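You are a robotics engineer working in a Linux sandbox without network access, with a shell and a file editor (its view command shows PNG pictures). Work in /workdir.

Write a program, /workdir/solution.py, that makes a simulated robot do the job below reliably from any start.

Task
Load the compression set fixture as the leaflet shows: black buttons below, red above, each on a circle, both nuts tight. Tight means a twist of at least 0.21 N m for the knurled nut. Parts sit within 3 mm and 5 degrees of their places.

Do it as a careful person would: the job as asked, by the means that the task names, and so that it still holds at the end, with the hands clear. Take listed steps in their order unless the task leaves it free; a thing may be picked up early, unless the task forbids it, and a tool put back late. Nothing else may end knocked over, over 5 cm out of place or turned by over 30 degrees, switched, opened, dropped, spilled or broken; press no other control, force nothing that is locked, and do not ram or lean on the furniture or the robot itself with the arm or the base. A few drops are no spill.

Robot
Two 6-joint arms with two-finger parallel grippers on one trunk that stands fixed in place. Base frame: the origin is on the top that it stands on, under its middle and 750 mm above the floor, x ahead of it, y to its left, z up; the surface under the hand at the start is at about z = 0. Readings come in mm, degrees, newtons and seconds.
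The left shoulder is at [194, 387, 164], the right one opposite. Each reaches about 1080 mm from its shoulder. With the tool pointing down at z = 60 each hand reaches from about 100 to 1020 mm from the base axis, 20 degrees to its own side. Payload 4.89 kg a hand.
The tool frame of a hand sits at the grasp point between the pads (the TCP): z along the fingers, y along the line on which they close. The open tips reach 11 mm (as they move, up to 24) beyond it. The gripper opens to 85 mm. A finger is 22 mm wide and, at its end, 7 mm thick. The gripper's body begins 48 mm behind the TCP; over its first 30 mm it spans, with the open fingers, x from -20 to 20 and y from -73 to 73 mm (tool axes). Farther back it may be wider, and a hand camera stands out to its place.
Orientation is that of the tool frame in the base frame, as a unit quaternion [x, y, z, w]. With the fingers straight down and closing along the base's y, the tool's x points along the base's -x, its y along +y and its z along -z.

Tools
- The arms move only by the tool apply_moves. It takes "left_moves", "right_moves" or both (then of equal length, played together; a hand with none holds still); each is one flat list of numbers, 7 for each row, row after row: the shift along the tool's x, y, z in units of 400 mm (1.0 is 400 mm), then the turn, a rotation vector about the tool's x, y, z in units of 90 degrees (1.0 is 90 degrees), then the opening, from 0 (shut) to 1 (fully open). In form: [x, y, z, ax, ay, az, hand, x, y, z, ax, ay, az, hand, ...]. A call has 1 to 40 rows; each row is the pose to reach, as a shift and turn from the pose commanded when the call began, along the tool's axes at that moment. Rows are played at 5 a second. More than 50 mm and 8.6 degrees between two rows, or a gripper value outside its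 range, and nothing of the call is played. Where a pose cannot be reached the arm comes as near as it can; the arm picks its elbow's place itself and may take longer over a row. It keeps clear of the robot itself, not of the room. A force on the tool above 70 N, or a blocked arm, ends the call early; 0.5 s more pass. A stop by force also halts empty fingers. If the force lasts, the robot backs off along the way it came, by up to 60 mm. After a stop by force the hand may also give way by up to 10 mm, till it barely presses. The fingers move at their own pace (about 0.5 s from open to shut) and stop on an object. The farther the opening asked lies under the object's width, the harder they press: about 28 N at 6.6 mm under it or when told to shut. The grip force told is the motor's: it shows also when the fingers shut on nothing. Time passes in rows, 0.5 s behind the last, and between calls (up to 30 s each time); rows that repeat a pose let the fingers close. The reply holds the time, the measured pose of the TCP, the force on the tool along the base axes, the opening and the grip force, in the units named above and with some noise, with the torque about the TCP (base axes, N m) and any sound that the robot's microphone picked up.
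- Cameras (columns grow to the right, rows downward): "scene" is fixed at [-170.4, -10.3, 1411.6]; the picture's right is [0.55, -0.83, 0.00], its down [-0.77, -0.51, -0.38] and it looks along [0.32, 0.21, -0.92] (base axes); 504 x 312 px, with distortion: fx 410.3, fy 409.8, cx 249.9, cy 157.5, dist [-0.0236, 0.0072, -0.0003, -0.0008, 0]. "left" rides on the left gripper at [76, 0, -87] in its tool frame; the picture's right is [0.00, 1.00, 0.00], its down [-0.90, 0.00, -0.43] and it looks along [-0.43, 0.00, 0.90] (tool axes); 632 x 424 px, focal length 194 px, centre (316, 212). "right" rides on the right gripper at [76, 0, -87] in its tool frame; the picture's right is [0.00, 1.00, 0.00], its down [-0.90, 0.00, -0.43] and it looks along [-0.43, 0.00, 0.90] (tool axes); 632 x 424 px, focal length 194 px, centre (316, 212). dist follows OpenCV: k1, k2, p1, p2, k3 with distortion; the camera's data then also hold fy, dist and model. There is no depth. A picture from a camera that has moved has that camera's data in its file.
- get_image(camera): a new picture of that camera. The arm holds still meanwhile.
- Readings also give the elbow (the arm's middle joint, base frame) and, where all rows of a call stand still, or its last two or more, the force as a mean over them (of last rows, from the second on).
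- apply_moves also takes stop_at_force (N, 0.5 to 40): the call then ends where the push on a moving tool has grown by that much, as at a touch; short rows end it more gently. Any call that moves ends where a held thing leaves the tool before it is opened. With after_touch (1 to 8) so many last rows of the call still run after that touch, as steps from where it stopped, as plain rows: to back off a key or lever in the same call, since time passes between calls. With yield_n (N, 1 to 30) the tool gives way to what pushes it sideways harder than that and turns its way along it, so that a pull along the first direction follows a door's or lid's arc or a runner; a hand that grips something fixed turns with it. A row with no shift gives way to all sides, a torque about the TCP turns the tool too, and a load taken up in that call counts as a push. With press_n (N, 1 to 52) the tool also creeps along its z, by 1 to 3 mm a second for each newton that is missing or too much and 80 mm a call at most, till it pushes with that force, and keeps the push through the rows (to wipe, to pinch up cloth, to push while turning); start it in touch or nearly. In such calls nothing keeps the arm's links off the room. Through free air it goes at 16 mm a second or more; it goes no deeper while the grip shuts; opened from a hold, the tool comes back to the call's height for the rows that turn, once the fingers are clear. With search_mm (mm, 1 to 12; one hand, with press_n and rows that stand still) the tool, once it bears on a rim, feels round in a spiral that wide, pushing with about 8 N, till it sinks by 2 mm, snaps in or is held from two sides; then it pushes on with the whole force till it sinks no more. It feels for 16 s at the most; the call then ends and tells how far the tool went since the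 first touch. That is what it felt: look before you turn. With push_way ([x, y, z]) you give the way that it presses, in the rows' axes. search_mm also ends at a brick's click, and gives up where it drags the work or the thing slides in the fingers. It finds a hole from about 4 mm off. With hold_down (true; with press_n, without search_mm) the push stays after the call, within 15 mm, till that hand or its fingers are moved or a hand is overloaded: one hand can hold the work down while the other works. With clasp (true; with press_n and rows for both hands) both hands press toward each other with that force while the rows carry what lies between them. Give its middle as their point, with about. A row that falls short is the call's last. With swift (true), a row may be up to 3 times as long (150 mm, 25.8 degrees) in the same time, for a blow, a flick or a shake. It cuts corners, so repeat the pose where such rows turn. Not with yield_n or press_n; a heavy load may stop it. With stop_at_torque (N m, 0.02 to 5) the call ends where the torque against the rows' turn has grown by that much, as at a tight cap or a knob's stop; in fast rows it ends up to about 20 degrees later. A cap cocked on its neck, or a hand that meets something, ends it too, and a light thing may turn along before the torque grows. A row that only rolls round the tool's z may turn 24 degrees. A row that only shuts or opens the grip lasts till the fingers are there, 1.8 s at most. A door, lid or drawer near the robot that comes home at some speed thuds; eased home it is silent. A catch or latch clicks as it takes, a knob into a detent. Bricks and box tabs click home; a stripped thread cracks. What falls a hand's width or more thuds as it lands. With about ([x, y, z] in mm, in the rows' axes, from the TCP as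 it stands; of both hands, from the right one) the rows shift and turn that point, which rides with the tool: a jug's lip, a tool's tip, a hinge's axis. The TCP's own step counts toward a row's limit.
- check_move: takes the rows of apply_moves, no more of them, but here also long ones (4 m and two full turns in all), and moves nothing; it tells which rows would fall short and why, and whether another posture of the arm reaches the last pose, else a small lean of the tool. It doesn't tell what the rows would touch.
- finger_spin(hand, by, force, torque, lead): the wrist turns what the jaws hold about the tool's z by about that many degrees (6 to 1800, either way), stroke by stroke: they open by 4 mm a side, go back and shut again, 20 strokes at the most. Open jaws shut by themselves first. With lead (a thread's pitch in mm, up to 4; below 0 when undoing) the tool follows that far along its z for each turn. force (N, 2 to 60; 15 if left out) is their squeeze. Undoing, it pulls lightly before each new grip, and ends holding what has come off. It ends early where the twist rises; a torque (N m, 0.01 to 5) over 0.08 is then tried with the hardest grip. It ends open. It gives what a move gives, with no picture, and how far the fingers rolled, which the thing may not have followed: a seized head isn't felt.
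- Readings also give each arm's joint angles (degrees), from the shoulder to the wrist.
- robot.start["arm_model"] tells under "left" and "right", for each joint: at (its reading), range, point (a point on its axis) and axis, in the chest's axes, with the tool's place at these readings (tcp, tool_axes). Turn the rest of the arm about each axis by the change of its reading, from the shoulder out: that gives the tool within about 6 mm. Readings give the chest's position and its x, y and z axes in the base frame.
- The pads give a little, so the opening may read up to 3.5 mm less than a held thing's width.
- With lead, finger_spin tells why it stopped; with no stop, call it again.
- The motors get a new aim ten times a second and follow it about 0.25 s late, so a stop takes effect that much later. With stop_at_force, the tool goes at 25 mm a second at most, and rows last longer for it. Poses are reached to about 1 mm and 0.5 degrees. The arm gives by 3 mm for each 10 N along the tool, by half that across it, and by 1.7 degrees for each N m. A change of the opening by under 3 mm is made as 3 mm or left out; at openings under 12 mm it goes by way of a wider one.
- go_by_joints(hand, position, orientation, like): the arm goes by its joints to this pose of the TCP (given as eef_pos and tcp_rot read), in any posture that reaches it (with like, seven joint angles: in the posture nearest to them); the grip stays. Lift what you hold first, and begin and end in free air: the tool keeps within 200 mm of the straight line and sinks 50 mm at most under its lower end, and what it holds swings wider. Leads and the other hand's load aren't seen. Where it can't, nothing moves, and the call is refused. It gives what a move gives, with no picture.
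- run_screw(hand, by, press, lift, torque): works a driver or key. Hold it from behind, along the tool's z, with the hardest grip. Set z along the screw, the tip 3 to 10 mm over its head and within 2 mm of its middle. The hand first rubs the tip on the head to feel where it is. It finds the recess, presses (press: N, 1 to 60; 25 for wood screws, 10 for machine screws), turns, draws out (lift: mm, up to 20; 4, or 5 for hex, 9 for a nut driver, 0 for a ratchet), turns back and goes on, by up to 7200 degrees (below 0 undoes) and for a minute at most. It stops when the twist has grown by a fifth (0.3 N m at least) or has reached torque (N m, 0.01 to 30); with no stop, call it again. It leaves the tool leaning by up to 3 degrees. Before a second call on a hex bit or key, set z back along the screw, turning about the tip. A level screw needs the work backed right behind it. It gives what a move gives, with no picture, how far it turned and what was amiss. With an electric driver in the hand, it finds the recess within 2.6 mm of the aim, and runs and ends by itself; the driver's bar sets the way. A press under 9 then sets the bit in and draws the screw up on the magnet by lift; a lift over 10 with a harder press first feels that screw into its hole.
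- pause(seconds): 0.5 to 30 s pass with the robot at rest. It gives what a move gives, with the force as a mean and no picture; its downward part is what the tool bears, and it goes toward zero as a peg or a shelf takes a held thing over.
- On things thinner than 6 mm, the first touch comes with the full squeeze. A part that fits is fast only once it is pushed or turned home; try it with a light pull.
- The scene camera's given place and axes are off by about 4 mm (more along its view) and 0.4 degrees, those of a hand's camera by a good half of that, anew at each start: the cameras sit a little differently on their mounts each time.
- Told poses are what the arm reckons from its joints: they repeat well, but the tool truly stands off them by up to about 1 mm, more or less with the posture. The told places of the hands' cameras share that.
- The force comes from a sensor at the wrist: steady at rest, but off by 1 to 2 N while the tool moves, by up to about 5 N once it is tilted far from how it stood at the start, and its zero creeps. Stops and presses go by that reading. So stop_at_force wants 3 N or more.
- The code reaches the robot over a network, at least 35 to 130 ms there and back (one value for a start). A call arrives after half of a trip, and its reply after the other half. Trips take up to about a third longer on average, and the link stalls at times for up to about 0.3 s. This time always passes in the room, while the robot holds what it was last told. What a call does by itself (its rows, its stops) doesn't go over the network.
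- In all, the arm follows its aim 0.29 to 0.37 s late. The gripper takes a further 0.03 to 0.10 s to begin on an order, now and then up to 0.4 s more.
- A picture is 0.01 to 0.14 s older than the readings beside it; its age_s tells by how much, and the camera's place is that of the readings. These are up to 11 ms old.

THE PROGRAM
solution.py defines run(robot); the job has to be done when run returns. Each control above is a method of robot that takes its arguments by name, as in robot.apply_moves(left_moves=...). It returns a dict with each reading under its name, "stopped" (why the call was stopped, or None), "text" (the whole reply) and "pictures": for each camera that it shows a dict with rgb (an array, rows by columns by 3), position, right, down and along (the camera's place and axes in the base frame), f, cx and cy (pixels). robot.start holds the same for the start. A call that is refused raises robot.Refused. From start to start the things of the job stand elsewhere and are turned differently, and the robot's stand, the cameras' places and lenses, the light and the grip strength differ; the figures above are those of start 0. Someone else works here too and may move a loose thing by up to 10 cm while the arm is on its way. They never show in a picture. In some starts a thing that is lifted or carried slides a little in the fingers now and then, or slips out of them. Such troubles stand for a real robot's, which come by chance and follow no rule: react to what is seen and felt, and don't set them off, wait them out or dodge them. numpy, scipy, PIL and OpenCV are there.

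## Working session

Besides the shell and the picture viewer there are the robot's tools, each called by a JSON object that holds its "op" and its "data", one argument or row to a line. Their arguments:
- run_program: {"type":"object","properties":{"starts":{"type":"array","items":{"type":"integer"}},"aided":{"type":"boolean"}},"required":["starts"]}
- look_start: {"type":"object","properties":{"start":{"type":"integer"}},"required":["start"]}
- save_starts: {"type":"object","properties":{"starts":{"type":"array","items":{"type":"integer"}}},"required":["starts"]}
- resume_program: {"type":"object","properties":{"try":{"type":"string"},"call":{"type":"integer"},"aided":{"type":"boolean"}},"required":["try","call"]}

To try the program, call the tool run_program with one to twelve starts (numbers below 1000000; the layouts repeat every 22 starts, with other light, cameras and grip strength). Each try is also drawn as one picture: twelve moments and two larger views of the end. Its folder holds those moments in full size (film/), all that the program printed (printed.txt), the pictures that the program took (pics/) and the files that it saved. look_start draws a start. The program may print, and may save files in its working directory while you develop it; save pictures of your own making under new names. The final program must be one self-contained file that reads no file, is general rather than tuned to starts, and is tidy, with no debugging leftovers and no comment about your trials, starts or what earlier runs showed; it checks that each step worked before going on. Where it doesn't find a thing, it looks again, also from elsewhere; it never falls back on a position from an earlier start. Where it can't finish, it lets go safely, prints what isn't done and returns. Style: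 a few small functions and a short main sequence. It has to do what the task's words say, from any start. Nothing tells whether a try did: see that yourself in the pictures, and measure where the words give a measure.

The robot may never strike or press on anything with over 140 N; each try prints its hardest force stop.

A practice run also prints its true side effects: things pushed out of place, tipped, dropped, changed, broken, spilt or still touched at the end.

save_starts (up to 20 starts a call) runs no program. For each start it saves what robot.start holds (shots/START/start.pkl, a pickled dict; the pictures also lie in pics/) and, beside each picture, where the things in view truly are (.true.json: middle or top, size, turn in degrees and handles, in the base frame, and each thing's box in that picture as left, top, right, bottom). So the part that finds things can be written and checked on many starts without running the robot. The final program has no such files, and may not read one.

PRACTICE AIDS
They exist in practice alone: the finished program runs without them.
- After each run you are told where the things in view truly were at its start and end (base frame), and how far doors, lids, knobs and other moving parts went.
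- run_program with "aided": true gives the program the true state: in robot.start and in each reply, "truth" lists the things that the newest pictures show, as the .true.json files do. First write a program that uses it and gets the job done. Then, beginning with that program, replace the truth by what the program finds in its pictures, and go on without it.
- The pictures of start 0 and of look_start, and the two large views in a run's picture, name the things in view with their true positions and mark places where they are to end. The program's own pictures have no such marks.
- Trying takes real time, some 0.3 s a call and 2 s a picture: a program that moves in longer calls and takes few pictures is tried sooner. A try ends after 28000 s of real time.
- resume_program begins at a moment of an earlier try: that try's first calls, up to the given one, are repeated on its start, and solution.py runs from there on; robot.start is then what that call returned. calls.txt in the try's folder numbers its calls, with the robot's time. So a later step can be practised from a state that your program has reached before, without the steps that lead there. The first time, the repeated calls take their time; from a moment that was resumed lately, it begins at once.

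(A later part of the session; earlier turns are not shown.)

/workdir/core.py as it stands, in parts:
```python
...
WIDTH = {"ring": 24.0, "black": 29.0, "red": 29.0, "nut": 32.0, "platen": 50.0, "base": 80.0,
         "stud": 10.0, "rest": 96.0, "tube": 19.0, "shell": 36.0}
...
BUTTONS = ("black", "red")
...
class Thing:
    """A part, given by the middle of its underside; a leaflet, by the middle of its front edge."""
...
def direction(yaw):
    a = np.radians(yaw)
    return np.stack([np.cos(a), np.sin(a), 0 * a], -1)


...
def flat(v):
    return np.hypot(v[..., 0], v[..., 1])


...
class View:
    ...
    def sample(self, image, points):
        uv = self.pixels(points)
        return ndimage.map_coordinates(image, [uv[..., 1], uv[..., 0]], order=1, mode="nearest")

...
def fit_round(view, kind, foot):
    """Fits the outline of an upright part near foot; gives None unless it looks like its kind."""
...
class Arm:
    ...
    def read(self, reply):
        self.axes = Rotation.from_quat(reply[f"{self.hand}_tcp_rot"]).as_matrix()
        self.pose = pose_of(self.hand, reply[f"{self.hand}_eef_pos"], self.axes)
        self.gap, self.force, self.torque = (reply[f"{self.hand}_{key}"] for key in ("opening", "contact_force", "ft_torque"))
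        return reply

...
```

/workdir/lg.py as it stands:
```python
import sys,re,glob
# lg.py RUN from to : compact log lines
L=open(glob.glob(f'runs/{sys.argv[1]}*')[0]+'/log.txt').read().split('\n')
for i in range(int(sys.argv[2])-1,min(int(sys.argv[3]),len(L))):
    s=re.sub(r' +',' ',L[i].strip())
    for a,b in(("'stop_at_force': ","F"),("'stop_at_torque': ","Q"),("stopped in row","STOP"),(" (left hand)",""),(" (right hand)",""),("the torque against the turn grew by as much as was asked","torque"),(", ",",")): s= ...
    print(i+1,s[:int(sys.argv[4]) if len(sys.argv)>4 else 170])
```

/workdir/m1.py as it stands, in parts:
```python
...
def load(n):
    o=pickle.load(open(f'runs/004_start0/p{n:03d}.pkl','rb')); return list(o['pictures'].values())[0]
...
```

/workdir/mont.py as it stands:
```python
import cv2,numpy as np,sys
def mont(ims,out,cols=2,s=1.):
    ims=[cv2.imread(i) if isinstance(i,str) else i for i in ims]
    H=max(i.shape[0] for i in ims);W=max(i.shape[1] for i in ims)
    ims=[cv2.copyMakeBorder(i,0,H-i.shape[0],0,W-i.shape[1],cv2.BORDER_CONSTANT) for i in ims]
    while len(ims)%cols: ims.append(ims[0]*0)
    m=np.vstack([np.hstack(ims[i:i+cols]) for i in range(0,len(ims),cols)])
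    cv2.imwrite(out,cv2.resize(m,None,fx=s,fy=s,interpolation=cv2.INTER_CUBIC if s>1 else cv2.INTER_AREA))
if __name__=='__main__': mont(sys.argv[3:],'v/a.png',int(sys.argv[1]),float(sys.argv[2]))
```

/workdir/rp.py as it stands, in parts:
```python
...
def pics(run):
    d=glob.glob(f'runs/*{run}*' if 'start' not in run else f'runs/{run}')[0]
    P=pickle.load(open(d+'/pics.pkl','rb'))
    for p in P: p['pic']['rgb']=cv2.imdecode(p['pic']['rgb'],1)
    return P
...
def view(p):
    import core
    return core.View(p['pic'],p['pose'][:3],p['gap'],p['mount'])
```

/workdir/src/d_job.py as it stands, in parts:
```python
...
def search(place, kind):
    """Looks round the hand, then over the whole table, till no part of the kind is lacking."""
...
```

```bash
cd /workdir && python3 lg.py 038_start111 790 1000 190
```

```text
790 #519 t722 l4 [222.7,333.3,142.7] [-71.5 23.8 0.3] F [1.1,1.0,-0.2] T [-0.14,0.12,0.08] w 61.5 0.2
791 > inspect left ()
792 #520 pic 76
793 > see_fixture -> base[210.97 367.2 0. ]y108.6
794 < inspect None
795 < deliver None
796 > fetch (nut,-76.00,66.00)
797 > reaches nut[235.16 295.15 66. ]y108.6 left (12.00,0.00) -> True
798 > hover left list8
799 #523 t727 l13 [417.5,398.7,105.1] [-14.8 12.2 0.2] F [0.5,-0.7,-0.2] T [0.13,0.1,-0.02] w 42.8 0.0
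800 < hover [401.1 402.94 26.74 -15. 12. 0. ]
801 > look_closely left nut[399.36 403.4 0. ]y0.0
802 #524 pic 77
803 < look_closely nut[399.56 403.07 0. ]y0.0
804 > hover left ([401.31 402.6 26.74 -15. 12. 0. ]) -> [401.31 402.6 26.74 -15. 12. 0. ]
805 #525 t729 l4 [406.4,401.6,52.1] [-15.2 11.7 0.1] F [1.1,-0.4,0.2] T [0.08,0.15,-0.01] w 42.8 0.1
806 #526 t731 l8 {F8} [401.6,402.6,26.2] [-14.8 12.2 0. ] F [0.5,-0.4,0.4] T [0.07,0.06,0.02] w 42.8 0.2
807 #527 t733 l4 [401.6,402.6,26.2] [-14.8 12.2 0. ] F [0.3,0.0,0.3] T [0.01,0.07,0.02] w 31.3 28.8
808 #528 t734 l4 [417.6,397.9,105.6] [-15.4 12.1 -0.3] F [0.1,0.1,-0.5] T [0.0,0.05,0.0] w 23.5 0.1 STOP 4: the held thing left the tool
809 !! TROUBLE a nut did not stay in the hand
810 > regroup
811 #529 t736 l4 [417.6,397.8,105.5] [-15.4 12.1 -0.3] F [0.1,0.0,-0.5] T [0.03,0.04,0.0] w 34.9 0.1
812 #530 t737 l4 [430.2,395.1,168.6] [-15.4 12.1 -0.3] F [0.0,0.0,-0.6] T [-0.01,0.02,-0.02] w 34.9 0.0
813 #531 pic 78
814 < regroup None
815 > fetch (nut,-76.00,66.00)
816 > reaches nut[235.16 295.15 66. ]y108.6 right (0.00,0.00)
817 > park left
818 #533 t743 l18 [120.2,848.2,315.4] [85.9 5.1 -0.3] F [1.0,-0.6,0.2] T [0.11,0.15,-0.03] w 34.9 0.2
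819 #534 t748 l17 [-350.2,668.3,431.3] [165.1 0.1 0.1] F [1.2,0.0,0.1] T [0.0,0.19,-0.01] w 34.9 0.1
820 < park True
821 < reaches True
822 > hover right list8
823 #537 t752 r14 [498.8,115.1,233.4] [27.5 -0.1 -0.1] F [0.2,-0.8,0.2] T [0.12,-0.02,0.01] w 43.7 0.0
824 #538 t755 r13 [356.0,407.2,105.5] [44.9 -0.1 0.2] F [0.1,-0.4,-0.1] T [0.06,0.0,0.02] w 43.7 0.0
825 < hover [355.5 407.78 24.97 45. 0. 0. ]
826 > look_closely right nut[355.5 407.78 0. ]y0.0
827 #539 pic 79
828 < look_closely nut[353.58 405.58 0. ]y0.0
829 > hover right ([353.58 405.58 24.97 45. 0. 0. ]) -> [353.58 405.58 24.97 45. 0. 0. ]
830 #540 t757 r4 [354.0,405.9,50.9] [44.9 0. -0.4] F [0.2,-0.1,0.5] T [0.02,0.01,0.01] w 43.7 0.0
831 #541 t759 r8 {F8} [353.7,405.6,25.5] [44.9 0.1 0. ] F [0.7,-0.2,0.3] T [0.03,0.08,0.01] w 43.7 0.1
832 #542 t761 r4 [353.6,405.6,25.7] [44.9 0.2 0.2] F [0.1,-0.2,0.3] T [0.06,-0.01,0.01] w 31.9 32.8
833 #543 t762 r4 [353.4,405.6,104.6] [44.9 0.1 0. ] F [0.4,-0.1,-1.0] T [0.02,0.03,-0.02] w 31.9 32.8
834 < fetch (right,(0.00,0.00))
835 > deliver (nut,-76.00,66.00) right (0.00,0.00)
836 > hover right list20 14.00
837 #545 t768 r20 [235.1,294.9,171.1] [153.7 0.4 0. ] F [0.6,0.2,-0.8] T [-0.01,0.07,-0.01] w 31.9 32.9
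838 < hover [235.17 295.24 91.7 153.56 0.17 0.19]
839 #546 pic 80
840 > see_fixture -> False
841 #548 t772 r17 [230.9,407.6,120.1] [63.9 0.1 -0.1] F [-0.4,0.0,-0.4] T [0.01,-0.07,0.0] w 31.9 33.1
842 #549 pic 81
843 > see_fixture -> base[211. 367.42 0. ]y108.4
844 > hover right list20 14.00
845 #551 t777 r17 [234.3,295.6,171.5] [153.4 0.1 0.2] F [0.0,0.5,-0.9] T [-0.06,-0.01,0.01] w 31.9 32.9
846 < hover [235.04 295.41 91.7 153.43 0.17 0.19]
847 > start_nut right nut[235.03 295.32 66. ]y108.4 [235.04 295.41 91.7 153.43 0.17 0.19]
848 > stroke_angle right nut[235.03 295.32 66. ]y108.4 [235.04 295.41 91.7 153.43 0.17 0.19] -> 150
849 #556 t778 r4 [234.9,295.5,105.4] [153.3 0.1 0.2] F [0.4,-0.7,-1.0] T [0.1,0.03,0.01] w 31.9 33.0
850 #557 t782 r20 {F6} [235.5,295.4,93.2] [153.3 0.1 0.2] F [0.2,0.2,0.9] T [-0.03,0.0,0.01] w 31.9 32.9 STOP 17: force; the commanded pose now lies on the row's line,as far along as the tool go
851 #558 t784 r8 {F6} [235.5,295.4,93.2] [153.3 0.1 0.2] F [0.3,0.6,1.1] T [-0.07,0.01,0.01] w 31.9 32.5 STOP 5: force; the commanded pose now lies on the row's line,as far along as the tool got
852 #559 t789 r21 {'press_n': 4,'push_way': [-0.0009239131521636968,-0.00389163418638648,0.9999920007519295]} [235.1,295.2,93.1] [ 3.4 -0.2 -0. ] F [0.2,-0.2,3.2] T [-0.01,0.04,0.0] w 31.9 33.4
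853 #560 t791 r10 {F9} [235.1,294.9,99.6] [ 3.7 -0.3 -0.1] F [0.5,-0.3,-0.8] T [0.05,0.04,-0.01] w 31.9 33.5
854 #561 t797 r24 [234.9,295.1,96.9] [153.3 -0.2 -0.3] F [0.3,0.0,-0.7] T [-0.01,0.02,0.0] w 31.9 33.4
855 #562 t799 r12 {F6} [235.1,295.8,93.1] [153.2 0.3 0.2] F [-0.8,0.1,0.1] T [0.03,-0.11,0.01] w 31.9 33.4 STOP 9: force; the commanded pose now lies on the row's line,as far along as the tool g
856 #563 t801 r8 {F6} [234.9,295.4,93.1] [153.2 0.3 0.2] F [0.0,0.7,0.9] T [-0.01,-0.06,0.01] w 31.9 32.8 STOP 5: force; the commanded pose now lies on the row's line,as far along as the tool go
857 #564 t806 r21 {'press_n': 4,'push_way': [-0.004817297496104686,-0.0029623381283100186,0.9999840089709676]} [235.3,295.3,93.1] [ 3.2 0.2 -0.1] F [2.0,-1.1,2.8] T [0.06,0.0,0.01] w 31.9 32.9
858 #565 t808 r10 {F9} [235.3,295.0,99.6] [3.6 0.3 0. ] F [0.2,-0.4,-1.1] T [0.07,0.02,0.0] w 31.9 33.7
859 #566 t814 r24 [235.0,295.4,96.6] [153.5 -0. 0.4] F [0.8,-0.3,-0.2] T [0.03,0.09,0.0] w 31.9 33.2
860 #567 t816 r11 {F6} [235.1,296.1,93.2] [153.4 -0. 0.4] F [-0.1,-0.4,0.7] T [0.07,-0.05,0.02] w 31.9 33.0 STOP 9: force; the commanded pose now lies on the row's line,as far along as the tool 
861 #568 t818 r8 {F6} [235.0,296.1,93.2] [153.4 -0. -0.1] F [0.2,-0.5,0.7] T [0.12,-0.01,-0.01] w 31.9 32.8 STOP 6: force; the commanded pose now lies on the row's line,as far along as the tool 
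862 #569 t823 r21 {'press_n': 4,'push_way': [0.00046017026299730897,0.0019467202865060072,0.9999979992597261]} [234.6,295.5,93.1] [ 3.2 -0.3 -0.6] F [0.3,-1.0,2.6] T [0.03,0.01,0.01] w 31.9 33.1
863 #570 t826 r10 {F9} [234.8,296.3,99.1] [ 3.3 -0.3 -0.5] F [0.3,-0.2,-1.2] T [0.03,0.02,-0.01] w 31.9 32.8
864 #571 t831 r24 [236.1,295.1,97.0] [153.4 0. 0. ] F [0.4,0.1,-0.6] T [-0.02,0.04,0.0] w 31.9 33.4
865 #572 t834 r12 {F6} [236.0,295.3,93.0] [153.4 0.1 -0. ] F [0.1,-0.4,0.2] T [0.04,0.0,0.0] w 31.9 32.8 STOP 9: force; the commanded pose now lies on the row's line,as far along as the tool got
866 #573 t835 r8 {F6} [236.0,295.3,93.0] [153.4 0. 0.1] F [0.8,-0.1,0.8] T [0.05,0.08,0.01] w 31.9 32.9 STOP 5: force; the commanded pose now lies on the row's line,as far along as the tool got
867 #574 t840 r21 {'press_n': 4,'push_way': [-0.00046017026299730897,-0.0019467202865060072,0.9999979992597261]} [235.7,295.0,93.0] [ 3.4 0.4 -0.2] F [-0.7,0.4,2.6] T [0.08,0.09,0.0] w 31.9 33.1
868 #575 t843 r10 {F9} [235.9,295.0,99.9] [ 3.6 0.2 -0.3] F [0.6,-0.7,-1.4] T [0.09,0.05,-0.01] w 31.9 32.8
869 #576 t848 r24 [235.9,296.0,96.8] [153.4 0.4 -0.1] F [0.2,-0.8,-0.9] T [0.11,0.0,0.0] w 31.9 32.7
870 #577 t851 r12 {F6} [235.3,296.8,93.2] [153.4 -0.1 0.2] F [0.5,-0.4,1.3] T [0.09,-0.01,0.0] w 31.9 33.2 STOP 9: force; the commanded pose now lies on the row's line,as far along as the tool g
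871 #578 t852 r8 {F6} [235.7,296.6,93.2] [153.4 -0.1 0.2] F [0.2,0.1,0.7] T [0.03,0.01,0.01] w 31.9 32.8 STOP 5: force; the commanded pose now lies on the row's line,as far along as the tool got
872 #579 t857 r21 {'press_n': 4,'push_way': [0.0010263756534891768,-0.004353593415189959,0.9999899963386598]} [235.8,296.7,93.2] [ 3.3 -0.4 0.3] F [0.9,-0.5,3.2] T [0.01,0.04,0.0] w 31.9 33.1
873 #580 t860 r10 {F9} [235.8,296.6,99.5] [ 3.4 -0.2 0.3] F [0.4,0.1,-1.0] T [-0.01,0.02,-0.01] w 31.9 32.9
874 #581 t865 r24 [233.8,296.4,96.4] [153.3 0.6 0.3] F [0.3,0.0,-0.6] T [-0.01,0.01,0.0] w 31.9 33.0
875 #582 t868 r11 {F6} [234.7,296.4,93.3] [153.8 -0. 0.4] F [0.2,-0.5,0.6] T [0.07,0.02,0.0] w 31.9 32.8 STOP 9: force; the commanded pose now lies on the row's line,as far along as the tool got
876 #583 t869 r8 {F6} [234.5,296.0,93.3] [153.8 0.1 0.2] F [0.8,0.3,1.0] T [0.01,0.07,0.0] w 31.9 33.1 STOP 5: force; the commanded pose now lies on the row's line,as far along as the tool got
877 #584 t874 r21 {'press_n': 4,'push_way': [-0.0009078102676540606,-0.0038951859061456167,0.9999920016716509]} [234.2,296.0,93.3] [ 3.3 -0.1 0.5] F [1.7,-0.4,3.1] T [-0.02,-0.06,0.01] w 31.9 32
878 #585 t877 r10 {F9} [234.0,295.8,99.7] [ 3.4 -0.1 0.5] F [0.3,-0.2,-1.4] T [0.02,0.02,-0.01] w 31.9 33.0
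879 #586 t882 r24 [234.2,295.9,96.1] [153.2 0.1 0.3] F [0.4,-0.1,-0.2] T [0.02,0.04,0.0] w 31.9 33.0
880 #587 t885 r11 {F6} [233.6,295.3,93.2] [153.7 0.4 0.3] F [-0.2,-0.2,0.9] T [0.06,-0.05,0.01] w 31.9 33.3 STOP 9: force; the commanded pose now lies on the row's line,as far along as the tool 
881 #588 t886 r8 {F6} [233.6,295.4,93.2] [153.7 0.4 0.3] F [-0.2,0.1,1.0] T [0.04,-0.06,0.01] w 31.9 32.9 STOP 5: force; the commanded pose now lies on the row's line,as far along as the tool go
882 #589 t891 r21 {'press_n': 4,'push_way': [-0.0072071135769947985,-0.004472967328151514,0.9999640243914627]} [233.9,295.0,88.6] [3.4 0.7 0.5] F [0.2,-0.1,-0.8] T [0.01,-0.01,0.01] w 31.9 32.5
883 #590 t894 r10 {F9} [233.8,295.1,96.7] [3.4 0.7 0.5] F [0.1,0.2,-1.5] T [-0.02,0.01,-0.01] w 31.9 33.2
884 #591 t899 r24 [234.4,294.3,96.8] [153.5 0.1 0.1] F [0.3,0.1,-0.9] T [-0.01,0.01,-0.01] w 31.9 32.8
885 #592 t902 r12 {F6} [234.5,294.5,93.2] [153.5 0.1 0.1] F [0.1,-0.1,1.0] T [0.04,0.0,-0.01] w 31.9 32.8 STOP 8: force; the commanded pose now lies on the row's line,as far along as the tool go
886 #593 t903 r8 {F6} [234.6,294.5,93.1] [153.5 0.1 0.1] F [0.5,0.3,1.3] T [0.01,0.04,0.0] w 31.9 32.7 STOP 5: force; the commanded pose now lies on the row's line,as far along as the tool got
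887 #594 t908 r21 {'press_n': 4,'push_way': [-0.00240599216150973,-0.0014892330849943754,0.9999959966852553]} [233.9,294.8,87.6] [ 3.3 0.3 -0.1] F [-2.2,1.1,0.5] T [0.12,0.08,0.01] w 31.9 33.5
888 #595 t911 r10 {F9} [234.7,293.9,94.8] [ 3.6 0.4 -0.2] F [-0.7,0.0,-1.0] T [-0.01,-0.12,-0.02] w 31.9 32.9
889 #596 t916 r24 [235.4,294.9,96.2] [153.2 0.4 -0.1] F [-0.4,-0.5,-0.7] T [0.07,-0.08,-0.01] w 31.9 33.2
890 #597 t918 r11 {F6} [235.3,294.8,93.0] [153.3 0.4 -0.1] F [-0.1,-0.8,0.4] T [0.08,-0.03,-0.01] w 31.9 32.9 STOP 8: force; the commanded pose now lies on the row's line,as far along as the too
891 #598 t920 r8 {F6} [235.5,294.8,93.1] [153.4 0.2 0.2] F [0.3,0.1,0.8] T [0.03,-0.01,-0.01] w 31.9 32.8 STOP 5: force; the commanded pose now lies on the row's line,as far along as the tool go
892 #599 t925 r21 {'press_n': 4,'push_way': [-0.0028670493400584614,-0.003433256571905317,0.9999899963386598]} [233.9,294.6,86.7] [3.2 0.8 0.3] F [-4.3,1.2,2.2] T [0.12,0.17,0.0] w 31.9 33.2
893 #600 t928 r10 {F9} [235.2,293.9,93.2] [3.4 0.6 0.2] F [-0.3,0.0,-1.1] T [-0.01,-0.08,-0.02] w 31.9 33.0
894 #601 t933 r24 [237.4,295.9,96.9] [153.5 0.5 0.2] F [0.2,-0.1,-0.6] T [0.0,-0.01,-0.01] w 31.9 32.9
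895 #602 t936 r12 {F6} [238.1,294.8,92.7] [153.5 0.1 0.2] F [0.1,-1.1,0.4] T [-0.02,-0.02,0.0] w 31.9 33.2 STOP 9: force; the commanded pose now lies on the row's line,as far along as the tool g
896 #603 t937 r8 {F6} [237.6,294.9,92.8] [153.5 0.1 0.2] F [0.5,-1.1,0.7] T [0.05,-0.04,0.0] w 31.9 33.4 STOP 5: force; the commanded pose now lies on the row's line,as far along as the tool got
897 #604 t942 r21 {'press_n': 4,'push_way': [-0.0009167572414814638,-0.0038952174496133807,0.9999919933865373]} [237.7,295.6,92.9] [ 3.2 -0.3 0.1] F [2.6,-0.6,4.8] T [-0.05,-0.08,0.0] w 31.9 32.
898 #605 t945 r10 {F9} [237.0,295.4,98.9] [ 3.4 -0.2 0.1] F [0.2,-0.6,-1.0] T [0.08,-0.01,-0.01] w 31.9 33.8
899 #606 t950 r24 [237.4,296.7,97.3] [153.3 -0.2 0.3] F [0.2,-0.7,-1.1] T [0.1,-0.01,0.01] w 31.9 32.5
900 #607 t953 r12 {F6} [236.3,297.1,93.3] [153.8 0.2 0.4] F [0.3,0.0,0.7] T [0.04,0.06,0.01] w 31.9 33.3 STOP 9: force; the commanded pose now lies on the row's line,as far along as the tool got
901 #608 t954 r8 {F6} [236.7,296.8,93.4] [153.2 0.2 -0.2] F [-0.3,0.0,0.7] T [0.08,-0.05,-0.01] w 31.9 32.9 STOP 5: force; the commanded pose now lies on the row's line,as far along as the tool 
902 #609 t959 r21 {'press_n': 4,'push_way': [-0.0034260882427605403,0.0028723972023610832,0.9999900055768882]} [237.3,297.8,93.1] [ 3. 0.1 -0.6] F [2.0,-1.4,3.2] T [0.0,-0.02,0.0] w 31.9 32.9
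903 #610 t962 r10 {F9} [237.1,297.5,99.6] [ 3.2 0.2 -0.3] F [0.1,-0.5,-0.8] T [0.07,-0.02,-0.01] w 31.9 33.6
904 #611 t968 r24 [235.6,297.3,96.4] [153.4 0. 0.1] F [0.2,-0.6,-0.7] T [0.08,-0.01,0.0] w 31.5 31.7
905 #612 t970 r11 {F6} [235.5,297.5,93.2] [153.4 0.1 0.2] F [0.3,-0.2,0.2] T [0.04,0.0,0.0] w 31.5 33.1 STOP 8: force; the commanded pose now lies on the row's line,as far along as the tool got
906 #613 t971 r8 {F6} [235.8,297.9,93.4] [153.4 0.1 0.2] F [0.4,-0.1,0.7] T [0.05,0.04,-0.01] w 31.5 32.6 STOP 5: force; the commanded pose now lies on the row's line,as far along as the tool go
907 #614 t976 r21 {'press_n': 4,'push_way': [-0.0009203377639593733,-0.003893428888402044,0.9999919970629222]} [235.9,297.9,93.5] [ 3.6 -0.4 0.3] F [1.5,1.0,2.6] T [0.04,0.0,0.01] w 31.5 32.5
908 #615 t979 r10 {F9} [235.7,297.6,99.2] [ 3.7 -0.2 0.2] F [0.3,0.4,-1.5] T [-0.05,-0.01,-0.02] w 31.5 32.6
909 #616 t984 r24 [233.8,298.2,96.9] [153.4 -0.1 0.2] F [0.0,-0.1,-0.8] T [0.02,-0.03,-0.01] w 31.5 32.9
910 #617 t987 r12 {F6} [233.4,297.5,93.1] [153.4 0.4 0.4] F [0.2,-0.3,1.1] T [0.07,0.0,0.0] w 31.5 32.4 STOP 9: force; the commanded pose now lies on the row's line,as far along as the tool got
911 #618 t988 r8 {F6} [233.4,297.5,93.1] [153.4 0.4 0.4] F [0.6,0.0,1.2] T [0.05,0.05,0.01] w 31.5 32.1 STOP 5: force; the commanded pose now lies on the row's line,as far along as the tool got
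912 #619 t993 r21 {'press_n': 4,'push_way': [-0.007680657507497594,-0.00640621655092662,0.999949982694012]} [233.5,296.7,93.7] [3.3 0.6 0.7] F [0.6,1.1,2.5] T [0.04,-0.12,0.0] w 31.5 32.4
913 #620 t996 r10 {F9} [233.4,296.3,100.2] [3.4 0.7 0.6] F [0.3,0.0,-1.3] T [0.02,0.02,-0.01] w 31.5 32.4
914 #621 t1002 r24 [233.4,296.7,96.4] [153.2 0.2 0.2] F [0.2,-0.5,-0.6] T [0.06,0.01,-0.01] w 31.5 32.4
915 #622 t1004 r11 {F6} [232.1,296.5,93.0] [153.7 0.2 0.2] F [0.4,-0.1,0.8] T [0.04,0.02,0.0] w 31.5 32.7 STOP 9: force; the commanded pose now lies on the row's line,as far along as the tool go
916 #623 t1005 r8 {F6} [232.5,296.3,93.0] [153.7 0.2 0.2] F [0.2,-0.1,0.7] T [0.04,-0.01,-0.01] w 31.5 32.6 STOP 5: force; the commanded pose now lies on the row's line,as far along as the tool 
917 #624 t1010 r21 {'press_n': 4,'push_way': [-0.002858099363922992,-0.003437713920243039,0.9999900066455808]} [233.1,296.4,93.6] [3.4 0.1 0.2] F [1.0,1.1,2.6] T [0.06,-0.04,0.01] w 31.5 32.4
918 #625 t1013 r10 {F9} [233.0,295.9,99.7] [3.6 0.2 0.2] F [0.0,0.2,-1.0] T [-0.04,-0.03,-0.01] w 31.5 32.5
919 #626 t1019 r24 [232.8,294.9,96.8] [153.5 0.1 0.1] F [0.3,0.1,-0.5] T [-0.02,0.01,0.0] w 31.5 32.4
920 #627 t1021 r12 {F6} [232.8,295.2,93.4] [153.4 0.2 -0.2] F [0.2,-0.3,0.3] T [0.02,0.02,0.0] w 31.5 32.2 STOP 10: force; the commanded pose now lies on the row's line,as far along as the tool 
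921 #628 t1023 r8 {F6} [232.8,295.2,93.4] [153.4 0.2 0.4] F [-0.2,-0.2,1.2] T [0.09,-0.06,0.01] w 31.5 32.2 STOP 5: force; the commanded pose now lies on the row's line,as far along as the tool 
922 #629 t1028 r21 {'press_n': 4,'push_way': [-0.0037873407186143904,-0.007326593614139407,0.9999659879597379]} [233.4,294.2,88.1] [3.1 0.2 0.5] F [0.4,-0.1,-0.3] T [0.04,-0.04,0.01] w 31.5 32.3
923 #630 t1030 r10 {F9} [233.3,294.7,95.4] [3.1 0.2 0.5] F [0.2,0.0,-1.2] T [0.0,0.0,-0.01] w 31.5 32.1
924 #631 t1036 r24 [234.0,293.9,97.1] [153.7 0.3 0.3] F [0.0,-0.6,-1.1] T [0.09,-0.02,0.0] w 31.5 32.7
925 #632 t1038 r12 {F6} [233.8,293.2,93.3] [153.7 0.3 0.2] F [0.2,-0.7,0.9] T [0.11,0.01,0.01] w 31.5 32.3 STOP 9: force; the commanded pose now lies on the row's line,as far along as the tool g
926 #633 t1040 r8 {F6} [233.8,293.2,93.3] [153.7 0.3 0.2] F [0.5,-0.3,1.1] T [0.07,0.05,-0.01] w 31.5 33.0 STOP 5: force; the commanded pose now lies on the row's line,as far along as the tool g
927 #634 t1045 r21 {'press_n': 4,'push_way': [-0.0048047904000127935,-0.002982008018643547,0.9999840106808655]} [233.3,294.3,84.5] [3.3 0.4 0.8] F [-0.4,4.4,1.9] T [0.11,0.09,0.03] w 31.5 32.5
928 #635 t1047 r10 {F9} [233.8,294.1,89.7] [3.3 0.4 0.8] F [0.0,6.3,-3.2] T [0.12,0.03,-0.01] w 31.5 32.0
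929 #636 t1053 r24 [235.7,292.8,97.8] [153.5 0.4 0.7] F [0.1,0.0,-0.9] T [0.0,-0.01,-0.01] w 31.5 32.5
930 #637 t1056 r13 {F6} [235.7,292.7,93.4] [153.4 0.4 0.3] F [0.3,-0.5,0.0] T [0.09,0.04,0.0] w 31.5 31.9 STOP 10: force; the commanded pose now lies on the row's line,as far along as the tool g
931 #638 t1057 r8 {F6} [235.8,292.6,93.4] [153.4 0. 0.1] F [0.7,-0.5,0.4] T [0.07,0.0,0.0] w 31.5 31.6 STOP 5: force; the commanded pose now lies on the row's line,as far along as the tool got
932 #639 t1062 r21 {'press_n': 4,'push_way': [-0.00046017026299730897,-0.0019467202865060072,0.9999979992597261]} [233.5,294.4,83.2] [3.6 0.3 0.1] F [-6.8,4.2,3.8] T [0.13,0.12,0.02] w 31.5 32.1
933 #640 t1064 r10 {F9} [233.7,294.3,83.8] [3.2 0.4 0.4] F [-2.2,1.9,-0.1] T [0.11,0.09,0.01] w 31.5 32.0 STOP 6: force; the commanded pose now lies on the row's line,as far along as the tool go
934 < start_nut None
935 #641 t1065 r4 [235.6,292.3,83.4] [3.2 0. 0. ] F [0.2,-0.1,0.0] T [0.01,-0.01,0.0] w 42.8 0.0
936 #642 t1067 r4 [235.9,292.5,163.5] [3.2 0. 0. ] F [0.6,0.0,-0.5] T [0.01,0.04,-0.01] w 42.8 0.0
937 > inspect right ()
938 #643 pic 82 ([211.0,367.0,34.0],-71.0) ([236.0,294.0,67.0],-155.0) ([434.0,515.0,9.0],-151.0)
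939 > see_fixture -> base[211.22 366.75 0. ]y108.4
940 < inspect None
941 < deliver None
942 > fetch (nut,76.00,66.00)
943 > reaches nut[187.29 438.88 66. ]y108.4 left (36.00,0.00)
944 > park right
945 #645 t1074 r23 [439.3,-285.2,399.6] [0.5 0.1 0.1] F [0.5,0.1,-0.6] T [0.0,0.05,-0.02] w 42.8 0.0
946 < park True
947 < reaches True
948 > hover left list8
949 #648 t1079 l16 [196.3,846.1,249.7] [102.8 21.3 0.1] F [-0.4,-0.4,0.1] T [0.07,-0.02,-0.01] w 42.8 0.0
950 #649 t1083 l15 [461.9,561.7,91.7] [60. 36. -0.2] F [-1.3,-1.4,-0.8] T [0.14,-0.11,0.02] w 42.8 0.1
951 < hover [437.59 521.55 26.95 60. 36. 0. ]
952 > look_closely left nut[433.93 515.2 0. ]y0.0
953 #650 pic 83 ([211.0,367.0,34.0],-71.0) ([236.0,294.0,67.0],-155.0) ([434.0,515.0,9.0],-151.0)
954 < look_closely nut[434.05 515.18 0. ]y0.0
955 > hover left ([437.71 521.52 26.95 60. 36. 0. ]) -> [437.71 521.52 26.95 60. 36. 0. ]
956 #651 t1085 l4 [445.1,535.5,48.2] [60. 36. -0.2] F [-1.2,-0.9,-1.0] T [0.09,-0.07,0.03] w 42.8 0.2
957 #652 t1088 l8 {F8} [437.2,521.2,26.7] [59.8 36. 0.6] F [-1.8,-1.3,-0.6] T [0.15,-0.16,0.05] w 42.8 0.1
958 #653 t1089 l4 [437.3,521.3,26.7] [59.8 36. 0.4] F [-1.8,-1.0,-0.5] T [0.14,-0.18,0.06] w 31.9 31.5
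959 #654 t1091 l4 [461.4,562.5,92.1] [60. 36. -0.2] F [-1.9,-0.9,-2.0] T [0.08,-0.18,0.04] w 31.9 32.5
960 < fetch (left,(36.00,0.00))
961 > deliver (nut,76.00,66.00) left (36.00,0.00)
962 > hover left ([193.92 440.9 92.7 18.61 36.04 0.44],[194.21 439.12 92.7 3.61 36.04 0.44],[194.04 437.32 92.7 -11.39 36.04 0.44],[193.17 442.55 92.7 33.61 36.04 0.44]) 14.00
963 #656 t1094 l11 [238.2,454.6,156.0] [19. 35.9 0.7] F [-0.8,-0.5,-2.2] T [0.09,0.01,-0.05] w 31.9 32.8
964 < hover [193.92 440.9 92.7 18.61 36.04 0.44]
965 #657 pic 84 ([211.0,367.0,34.0],-71.0) ([236.0,294.0,67.0],-155.0) ([232.0,453.0,139.0],168.0)
966 > see_fixture -> base[210.75 366.7 0. ]y108.6
967 > hover left ([193.19 440.8 92.7 18.82 36.04 0.44],[193.49 439.01 92.7 3.82 36.04 0.44],[193.32 437.21 92.7 -11.18 36.04 0.44],[192.43 442.44 92.7 33.82 36.04 0.44]) 14.00 -> [193.19 440.8 9
968 > start_nut left nut[186.57 438.75 66. ]y108.6 [193.19 440.8 92.7 18.82 36.04 0.44]
969 > stroke_angle left nut[186.57 438.75 66. ]y108.6 [193.19 440.8 92.7 18.82 36.04 0.44] -> 60
970 #662 t1096 l4 [193.6,441.2,107.0] [18.5 36.1 0.6] F [-1.0,-0.4,-1.4] T [0.09,-0.08,-0.02] w 31.9 32.2
971 #663 t1100 l21 {F6} [193.0,441.1,93.4] [18.9 36.1 0.5] F [0.0,-0.1,-5.4] T [0.07,-0.05,-0.03] w 31.9 31.6 STOP 16: force; the commanded pose now lies on the row's line,as far along as the to
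972 #664 t1101 l7 {F6} [193.1,441.1,93.3] [18.9 36.2 0.5] F [-1.3,-0.5,-0.5] T [0.08,-0.12,-0.04] w 31.9 31.8 STOP 4: force; the commanded pose now lies on the row's line,as far along as the too
973 #665 t1104 l11 {'press_n': 4,'push_way': [-0.5903089689671479,-0.006995712402044552,0.8071470629104285]} [191.7,434.1,93.3] [-40.8 36.1 0.2] F [-0.9,0.6,4.1] T [-0.1,0.05,0.14] w 31.9 31.6
974 #666 t1106 l10 {F9} [191.6,434.1,93.3] [-40.9 36. 0.3] F [0.2,1.3,-0.2] T [-0.16,-0.04,0.09] w 31.9 31.5 STOP 5: force; the commanded pose now lies on the row's line,as far along as the tool
975 < start_nut None
976 #667 t1107 l4 [191.6,434.1,93.3] [-40.9 36. 0.3] F [0.4,1.4,0.2] T [-0.16,0.01,0.12] w 42.8 0.0
977 #668 t1109 l4 [225.2,404.1,155.6] [-40.8 35.9 0.5] F [0.2,1.4,-0.3] T [-0.15,0.01,0.09] w 42.8 0.0
978 > inspect left ()
979 #669 pic 85 ([211.0,367.0,34.0],-71.0) ([236.0,295.0,67.0],-155.0) ([187.0,439.0,76.0],108.0)
980 > see_fixture -> False
981 < inspect None
982 < deliver None
983 > run_down nut[186.57 438.75 66. ]y108.6 0.16
984 > hover right ([186.57 438.75 90.97 228.55 0. 0. ],[186.57 438.75 90.97 213.55 0. 0. ],[186.57 438.75 90.97 198.55 0. 0. ],[186.57 438.75 90.97 183.55 0. 0. ])
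985 > park left -> False
986 < hover None
987 > hover left ([193.51 441.08 92.95 18.55 36. 0. ],[193.88 439.21 92.95 3.55 36. 0. ],[193.75 437.3 92.95 -11.45 36. 0. ],[192.67 442.8 92.95 33.55 36. 0. ])
988 #671 t1113 l12 [238.0,455.8,157.3] [18.4 35.9 0. ] F [-1.3,-1.4,-1.3] T [0.18,-0.08,-0.11] w 42.8 0.0
989 < hover [193.51 441.08 92.95 18.55 36. 0. ]
990 #672 pic 86 ([211.0,367.0,34.0],-71.0) ([236.0,295.0,67.0],-155.0) ([187.0,439.0,76.0],108.0)
991 > stroke_angle left nut[186.57 438.75 66. ]y108.6 [193.51 441.08 84.45 18.55 36. 0. ]
992 #674 check left hand would fall (row 7: the arm would meet the robot's body; short by 1.0 mm and 4.0 degrees; another post
993 #676 check left hand would fall (row 7: the arm would meet the robot's body; short by 1.0 mm and 4.0 degrees; another post
994 !! TROUBLE there is no room to turn a nut
995 > regroup
996 #677 t1115 l4 [238.0,455.8,157.2] [18.4 35.9 0. ] F [-1.1,-1.2,-1.1] T [0.17,-0.07,-0.1] w 54.0 0.0
997 #678 t1117 l3 [245.3,458.1,167.2] [18.4 35.9 0. ] F [-1.5,-0.8,-1.7] T [0.09,-0.05,-0.07] w 54.0 0.0
998 #679 pic 87 ([211.0,367.0,34.0],-71.0) ([236.0,295.0,67.0],-155.0) ([187.0,439.0,76.0],108.0)
999 < regroup None
1000 > run_down nut[186.57 438.75 66. ]y108.6 0.16
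```

```bash
cd /workdir && python3 rp.py 038_start111 crop 3 3 77 78 79 83 82 85 && python3 - <<'EOF'
from rp import *
P=pics('038_start111')
for i in (77,78,79,80,82): print(i,[t for t in P[i]['truth'] if 'nut' in t['name']])
EOF
```

```text
77 [{'name': 'knurled nut', 'centre': [399.0, 403.0, 9.0], 'size': [32.0, 32.0, 18.0], 'yaw': -88.0, 'tilt': 0, 'foot_top_z': [0.0, 18.0]}, {'name': 'knurled nut', 'centre': [434.0, 515.0, 9.0], 'size': [32.0, 32.0, 18.0], 'yaw': -151.0, 'tilt': 0, 'foot_top_z': [0.0, 18.0]}]
78 [{'name': 'knurled nut', 'centre': [355.0, 408.0, 9.0], 'size': [32.0, 32.0, 18.0], 'yaw': -106.0, 'tilt': 180, 'foot_top_z': [0.0, 18.0]}, {'name': 'knurled nut', 'centre': [434.0, 515.0, 9.0], 'size': [32.0, 32.0, 18.0], 'yaw': -151.0, 'tilt': 0, 'foot_top_z': [0.0, 18.0]}]
79 [{'name': 'knurled nut', 'centre': [355.0, 408.0, 9.0], 'size': [32.0, 32.0, 18.0], 'yaw': -106.0, 'tilt': 180, 'foot_top_z': [0.0, 18.0]}, {'name': 'knurled nut', 'centre': [434.0, 515.0, 9.0], 'size': [32.0, 32.0, 18.0], 'yaw': -151.0, 'tilt': 0, 'foot_top_z': [0.0, 18.0]}]
80 [{'name': 'knurled nut', 'centre': [233.0, 296.0, 154.0], 'size': [32.0, 32.0, 18.0], 'yaw': 3.0, 'tilt': 179, 'foot_top_z': [145.0, 163.0]}, {'name': 'knurled nut', 'centre': [434.0, 515.0, 9.0], 'size': [32.0, 32.0, 18.0], 'yaw': -151.0, 'tilt': 0, 'foot_top_z': [0.0, 18.0]}]
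82 [{'name': 'knurled nut', 'centre': [236.0, 294.0, 67.0], 'size': [32.0, 32.0, 18.0], 'yaw': -155.0, 'tilt': 180, 'foot_top_z': [57.0, 76.0]}, {'name': 'knurled nut', 'centre': [434.0, 515.0, 9.0], 'size': [32.0, 32.0, 18.0], 'yaw': -151.0, 'tilt': 0, 'foot_top_z': [0.0, 18.0]}]
```

View /workdir/v/a.png

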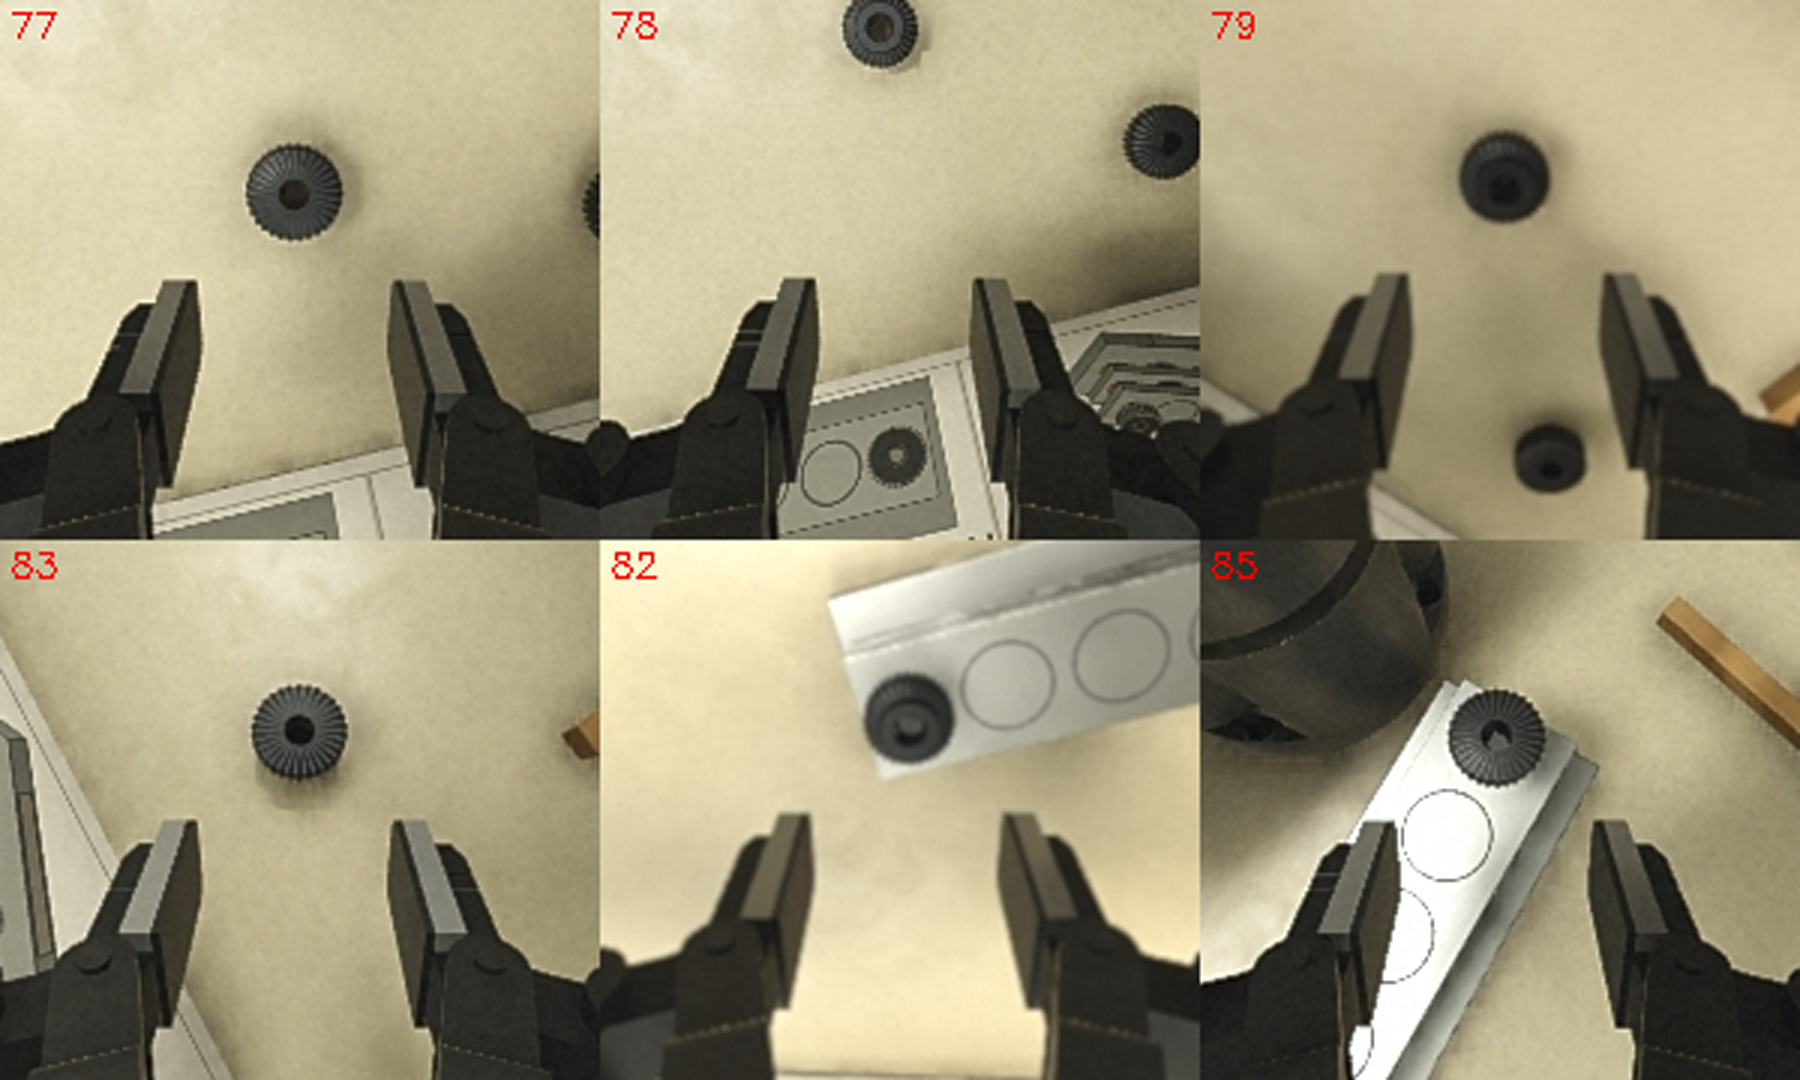

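```bash
cd /workdir; cat > t34.py <<'EOF'
# all slips: what, where, how it landed
import glob,re,pickle,os,numpy as np
n=0;seen=set()
for d in sorted(glob.glob('runs/0[0-9][0-9]_start*')):
    if not os.path.exists(d+'/log.txt') or not os.path.exists(d+'/pics.pkl'): continue
    L=open(d+'/log.txt').read().split('\n'); 
    if not any('> survey' in l for l in L[:3]): continue
    n+=1; P=None
    lifts=sum('> look_closely' in l for l in L)
    ev=[]
    for i,l in enumerate(L):
        m=re.search(r'TROUBLE an? (\w+) did not stay',l)
        if not m: continue
        P=P or pickle.load(open(d+'/pics.pkl','rb'))
        prev=L[i-1].strip(); z=re.search(r'\[(\S+), (\S+), (\S+)\]',prev)
        ctx=[x.strip().split()[1] for x in L[:i] if x.strip().startswith(('> fetch','> deliver','> regroup'))][-1]
        nx=[int(re.search(r'pic (\d+)',x)[1]) for x in L[i:] if re.search(r'#\d+ pic ',x)][:4]
        t=[(q['name'],q['centre'],q['tilt']) for k in nx[-1:] for q in (P[k]['truth'] or []) if q.get('tilt',0)>8 and 'leaflet' not in q['name']]
        ev.append(f"   {m[1]} in {ctx} z{z and z[3]} {'left' if 'left the tool' in prev else 'MISS'} {t}")
    print(d[5:],lifts,*ev,sep='\n' if ev else ' ') if ev else None
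print(n)
EOF
python3 t34.py
```

```text
012_start1
14
   black in fetch z25.1 MISS []
018_start29
17
   platen in fetch z109.9 left [('platen', [287.0, 444.0, 100.0], 12)]
   ring in fetch z27.8 MISS []
   ring in fetch z105.4 left [('spacer ring', [237.0, 370.0, 42.0], 180)]
018_start45
19
   ring in fetch z27.1 MISS []
018_start52
18
   black in fetch z27.2 MISS []
   platen in fetch z105.7 left [('platen', [128.0, 240.0, 106.0], 12)]
025_start39
15
   ring in fetch z105.5 left [('spacer ring', [74.0, 111.0, 5.0], 180)]
025_start41
16
   ring in fetch z27.1 MISS []
   ring in deliver z125.7 left [('spacer ring', [627.0, -34.0, 5.0], 180)]
026_start33
16
   ring in fetch z105.6 left []
026_start50
15
   platen in fetch z110.7 left [('platen', [335.0, 364.0, 106.0], 12)]
035_start89
18
   black in fetch z25.0 MISS [('set button', [184.0, 334.0, 100.0], 12)]
036_start49
15
   ring in fetch z25.2 MISS []
036_start54
15
   ring in fetch z25.6 MISS []
037_start60
18
   platen in fetch z110.6 left []
   red in fetch z104.9 left []
   nut in fetch z105.2 left []
037_start64
16
   ring in fetch z27.8 MISS []
   ring in fetch z106.1 left [('spacer ring', [303.0, 409.0, 100.0], 180)]
038_start111
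18
   ring in fetch z93.0 left []
   nut in fetch z105.6 left [('knurled nut', [232.0, 410.0, 103.0], 180)]
038_start34
15
   red in fetch z25.7 MISS []
038_start69
16
   black in deliver z125.3 left []
   black in fetch z24.7 MISS [('set button', [290.0, 305.0, 23.0], 180)]
038_start85
19
   ring in fetch z27.3 MISS []
   black in fetch z26.9 MISS []
37
```

```bash
cd /workdir
cp -r src src_old7; cat > t35.py <<'EOF'
from rp import *; import core; from core import *
from multiprocessing import Pool
def measure(v,th):
    def face(image,radii): return v.sample(image, th.top+np.array(radii)[:,None,None]*direction(np.arange(0,360,15)))
    rim=np.array([.7,.8])*WIDTH[th.kind]/2
    g=v.picture['rgb'][...,1].astype(float)+12; g=g/np.median(g[:228])
    return np.percentile(face(v.grey,[2,4,6,8]),85)-np.median(face(v.grey,rim)), np.percentile(face(g,[2,4,6,8]),85)-np.median(face(g,rim))
def job(run):
    o=[]
    for i,p in enumerate(pics(run)):
        names=[n for n,_ in p['stack']]
        if names[-1:]!=['look_closely']: continue
        a=p['stack'][-1][1][2]
        if a['kind'] not in BUTTONS: continue
        v=view(p); th=fit_round(v,a['kind'],a['foot'])
        if not th: continue
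        t=min(p['truth'],key=lambda t:flat(np.array(t['centre'])-th.foot))
        o.append((run,i,th.kind,t['tilt'],*np.round(measure(v,th),2)))
    return o
with Pool(2) as pool: O=sum(pool.map(job,[d[5:] for d in sorted(glob.glob('runs/02[56]_*')+glob.glob('runs/03[5-9]_*'))]),[])
for k in BUTTONS:
    x=sorted([o for o in O if o[2]==k],key=lambda o:o[5]); print(k,len(x)); [print('  ',*o) for o in x[:6]+x[-1:]]
EOF
python3 t35.py
```

```text
multiprocessing.pool.RemoteTraceback: 
"""
Traceback (most recent call last):
  File "/workdir/t35.py", line 17, in job
    t=min(p['truth'],key=lambda t:flat(np.array(t['centre'])-th.foot))
ValueError: min() iterable argument is empty
"""

The above exception was the direct cause of the following exception:

Traceback (most recent call last):
  File "/workdir/t35.py", line 20, in <module>
    with Pool(2) as pool: O=sum(pool.map(job,[d[5:] for d in sorted(glob.glob('runs/02[56]_*')+glob.glob('runs/03[5-9]_*'))]),[])
                                ~~~~~~~~^^^^^^^^^^^^^^^^^^^^^^^^^^^^^^^^^^^^^^^^^^^^^^^^^^^^^^^^^^^^^^^^^^^^^^^^^^^^^^^^^^^^^
ValueError: min() iterable argument is empty
```

```bash
cd /workdir && sed -i "s/t=min(p\['truth'\],key=lambda t:flat(np.array(t\['centre'\])-th.foot))/t=min(p['truth'] or [dict(centre=[0,0,0],tilt=-1)],key=lambda t:flat(np.array(t['centre'])-th.foot))/" t35.py && python3 t35.py
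```

```text
black 84
   038_start69 29 black -1 0.01 0.01
   036_start57 31 black 0 0.49 0.52
   036_start49 39 black 0 0.52 0.54
   038_start111 43 black 0 0.51 0.54
   036_start57 36 black 0 0.54 0.56
   038_start111 32 black 0 0.54 0.56
   026_start50 32 black 0 0.76 0.8
red 79
   036_start49 73 red 0 0.3 0.39
   035_start46 57 red 0 0.33 0.42
   038_start111 69 red 0 0.32 0.42
   036_start57 56 red 0 0.33 0.44
   025_start41 70 red 0 0.35 0.45
   026_start67 51 red 0 0.35 0.45
   038_start73 60 red 0 0.58 0.74
```

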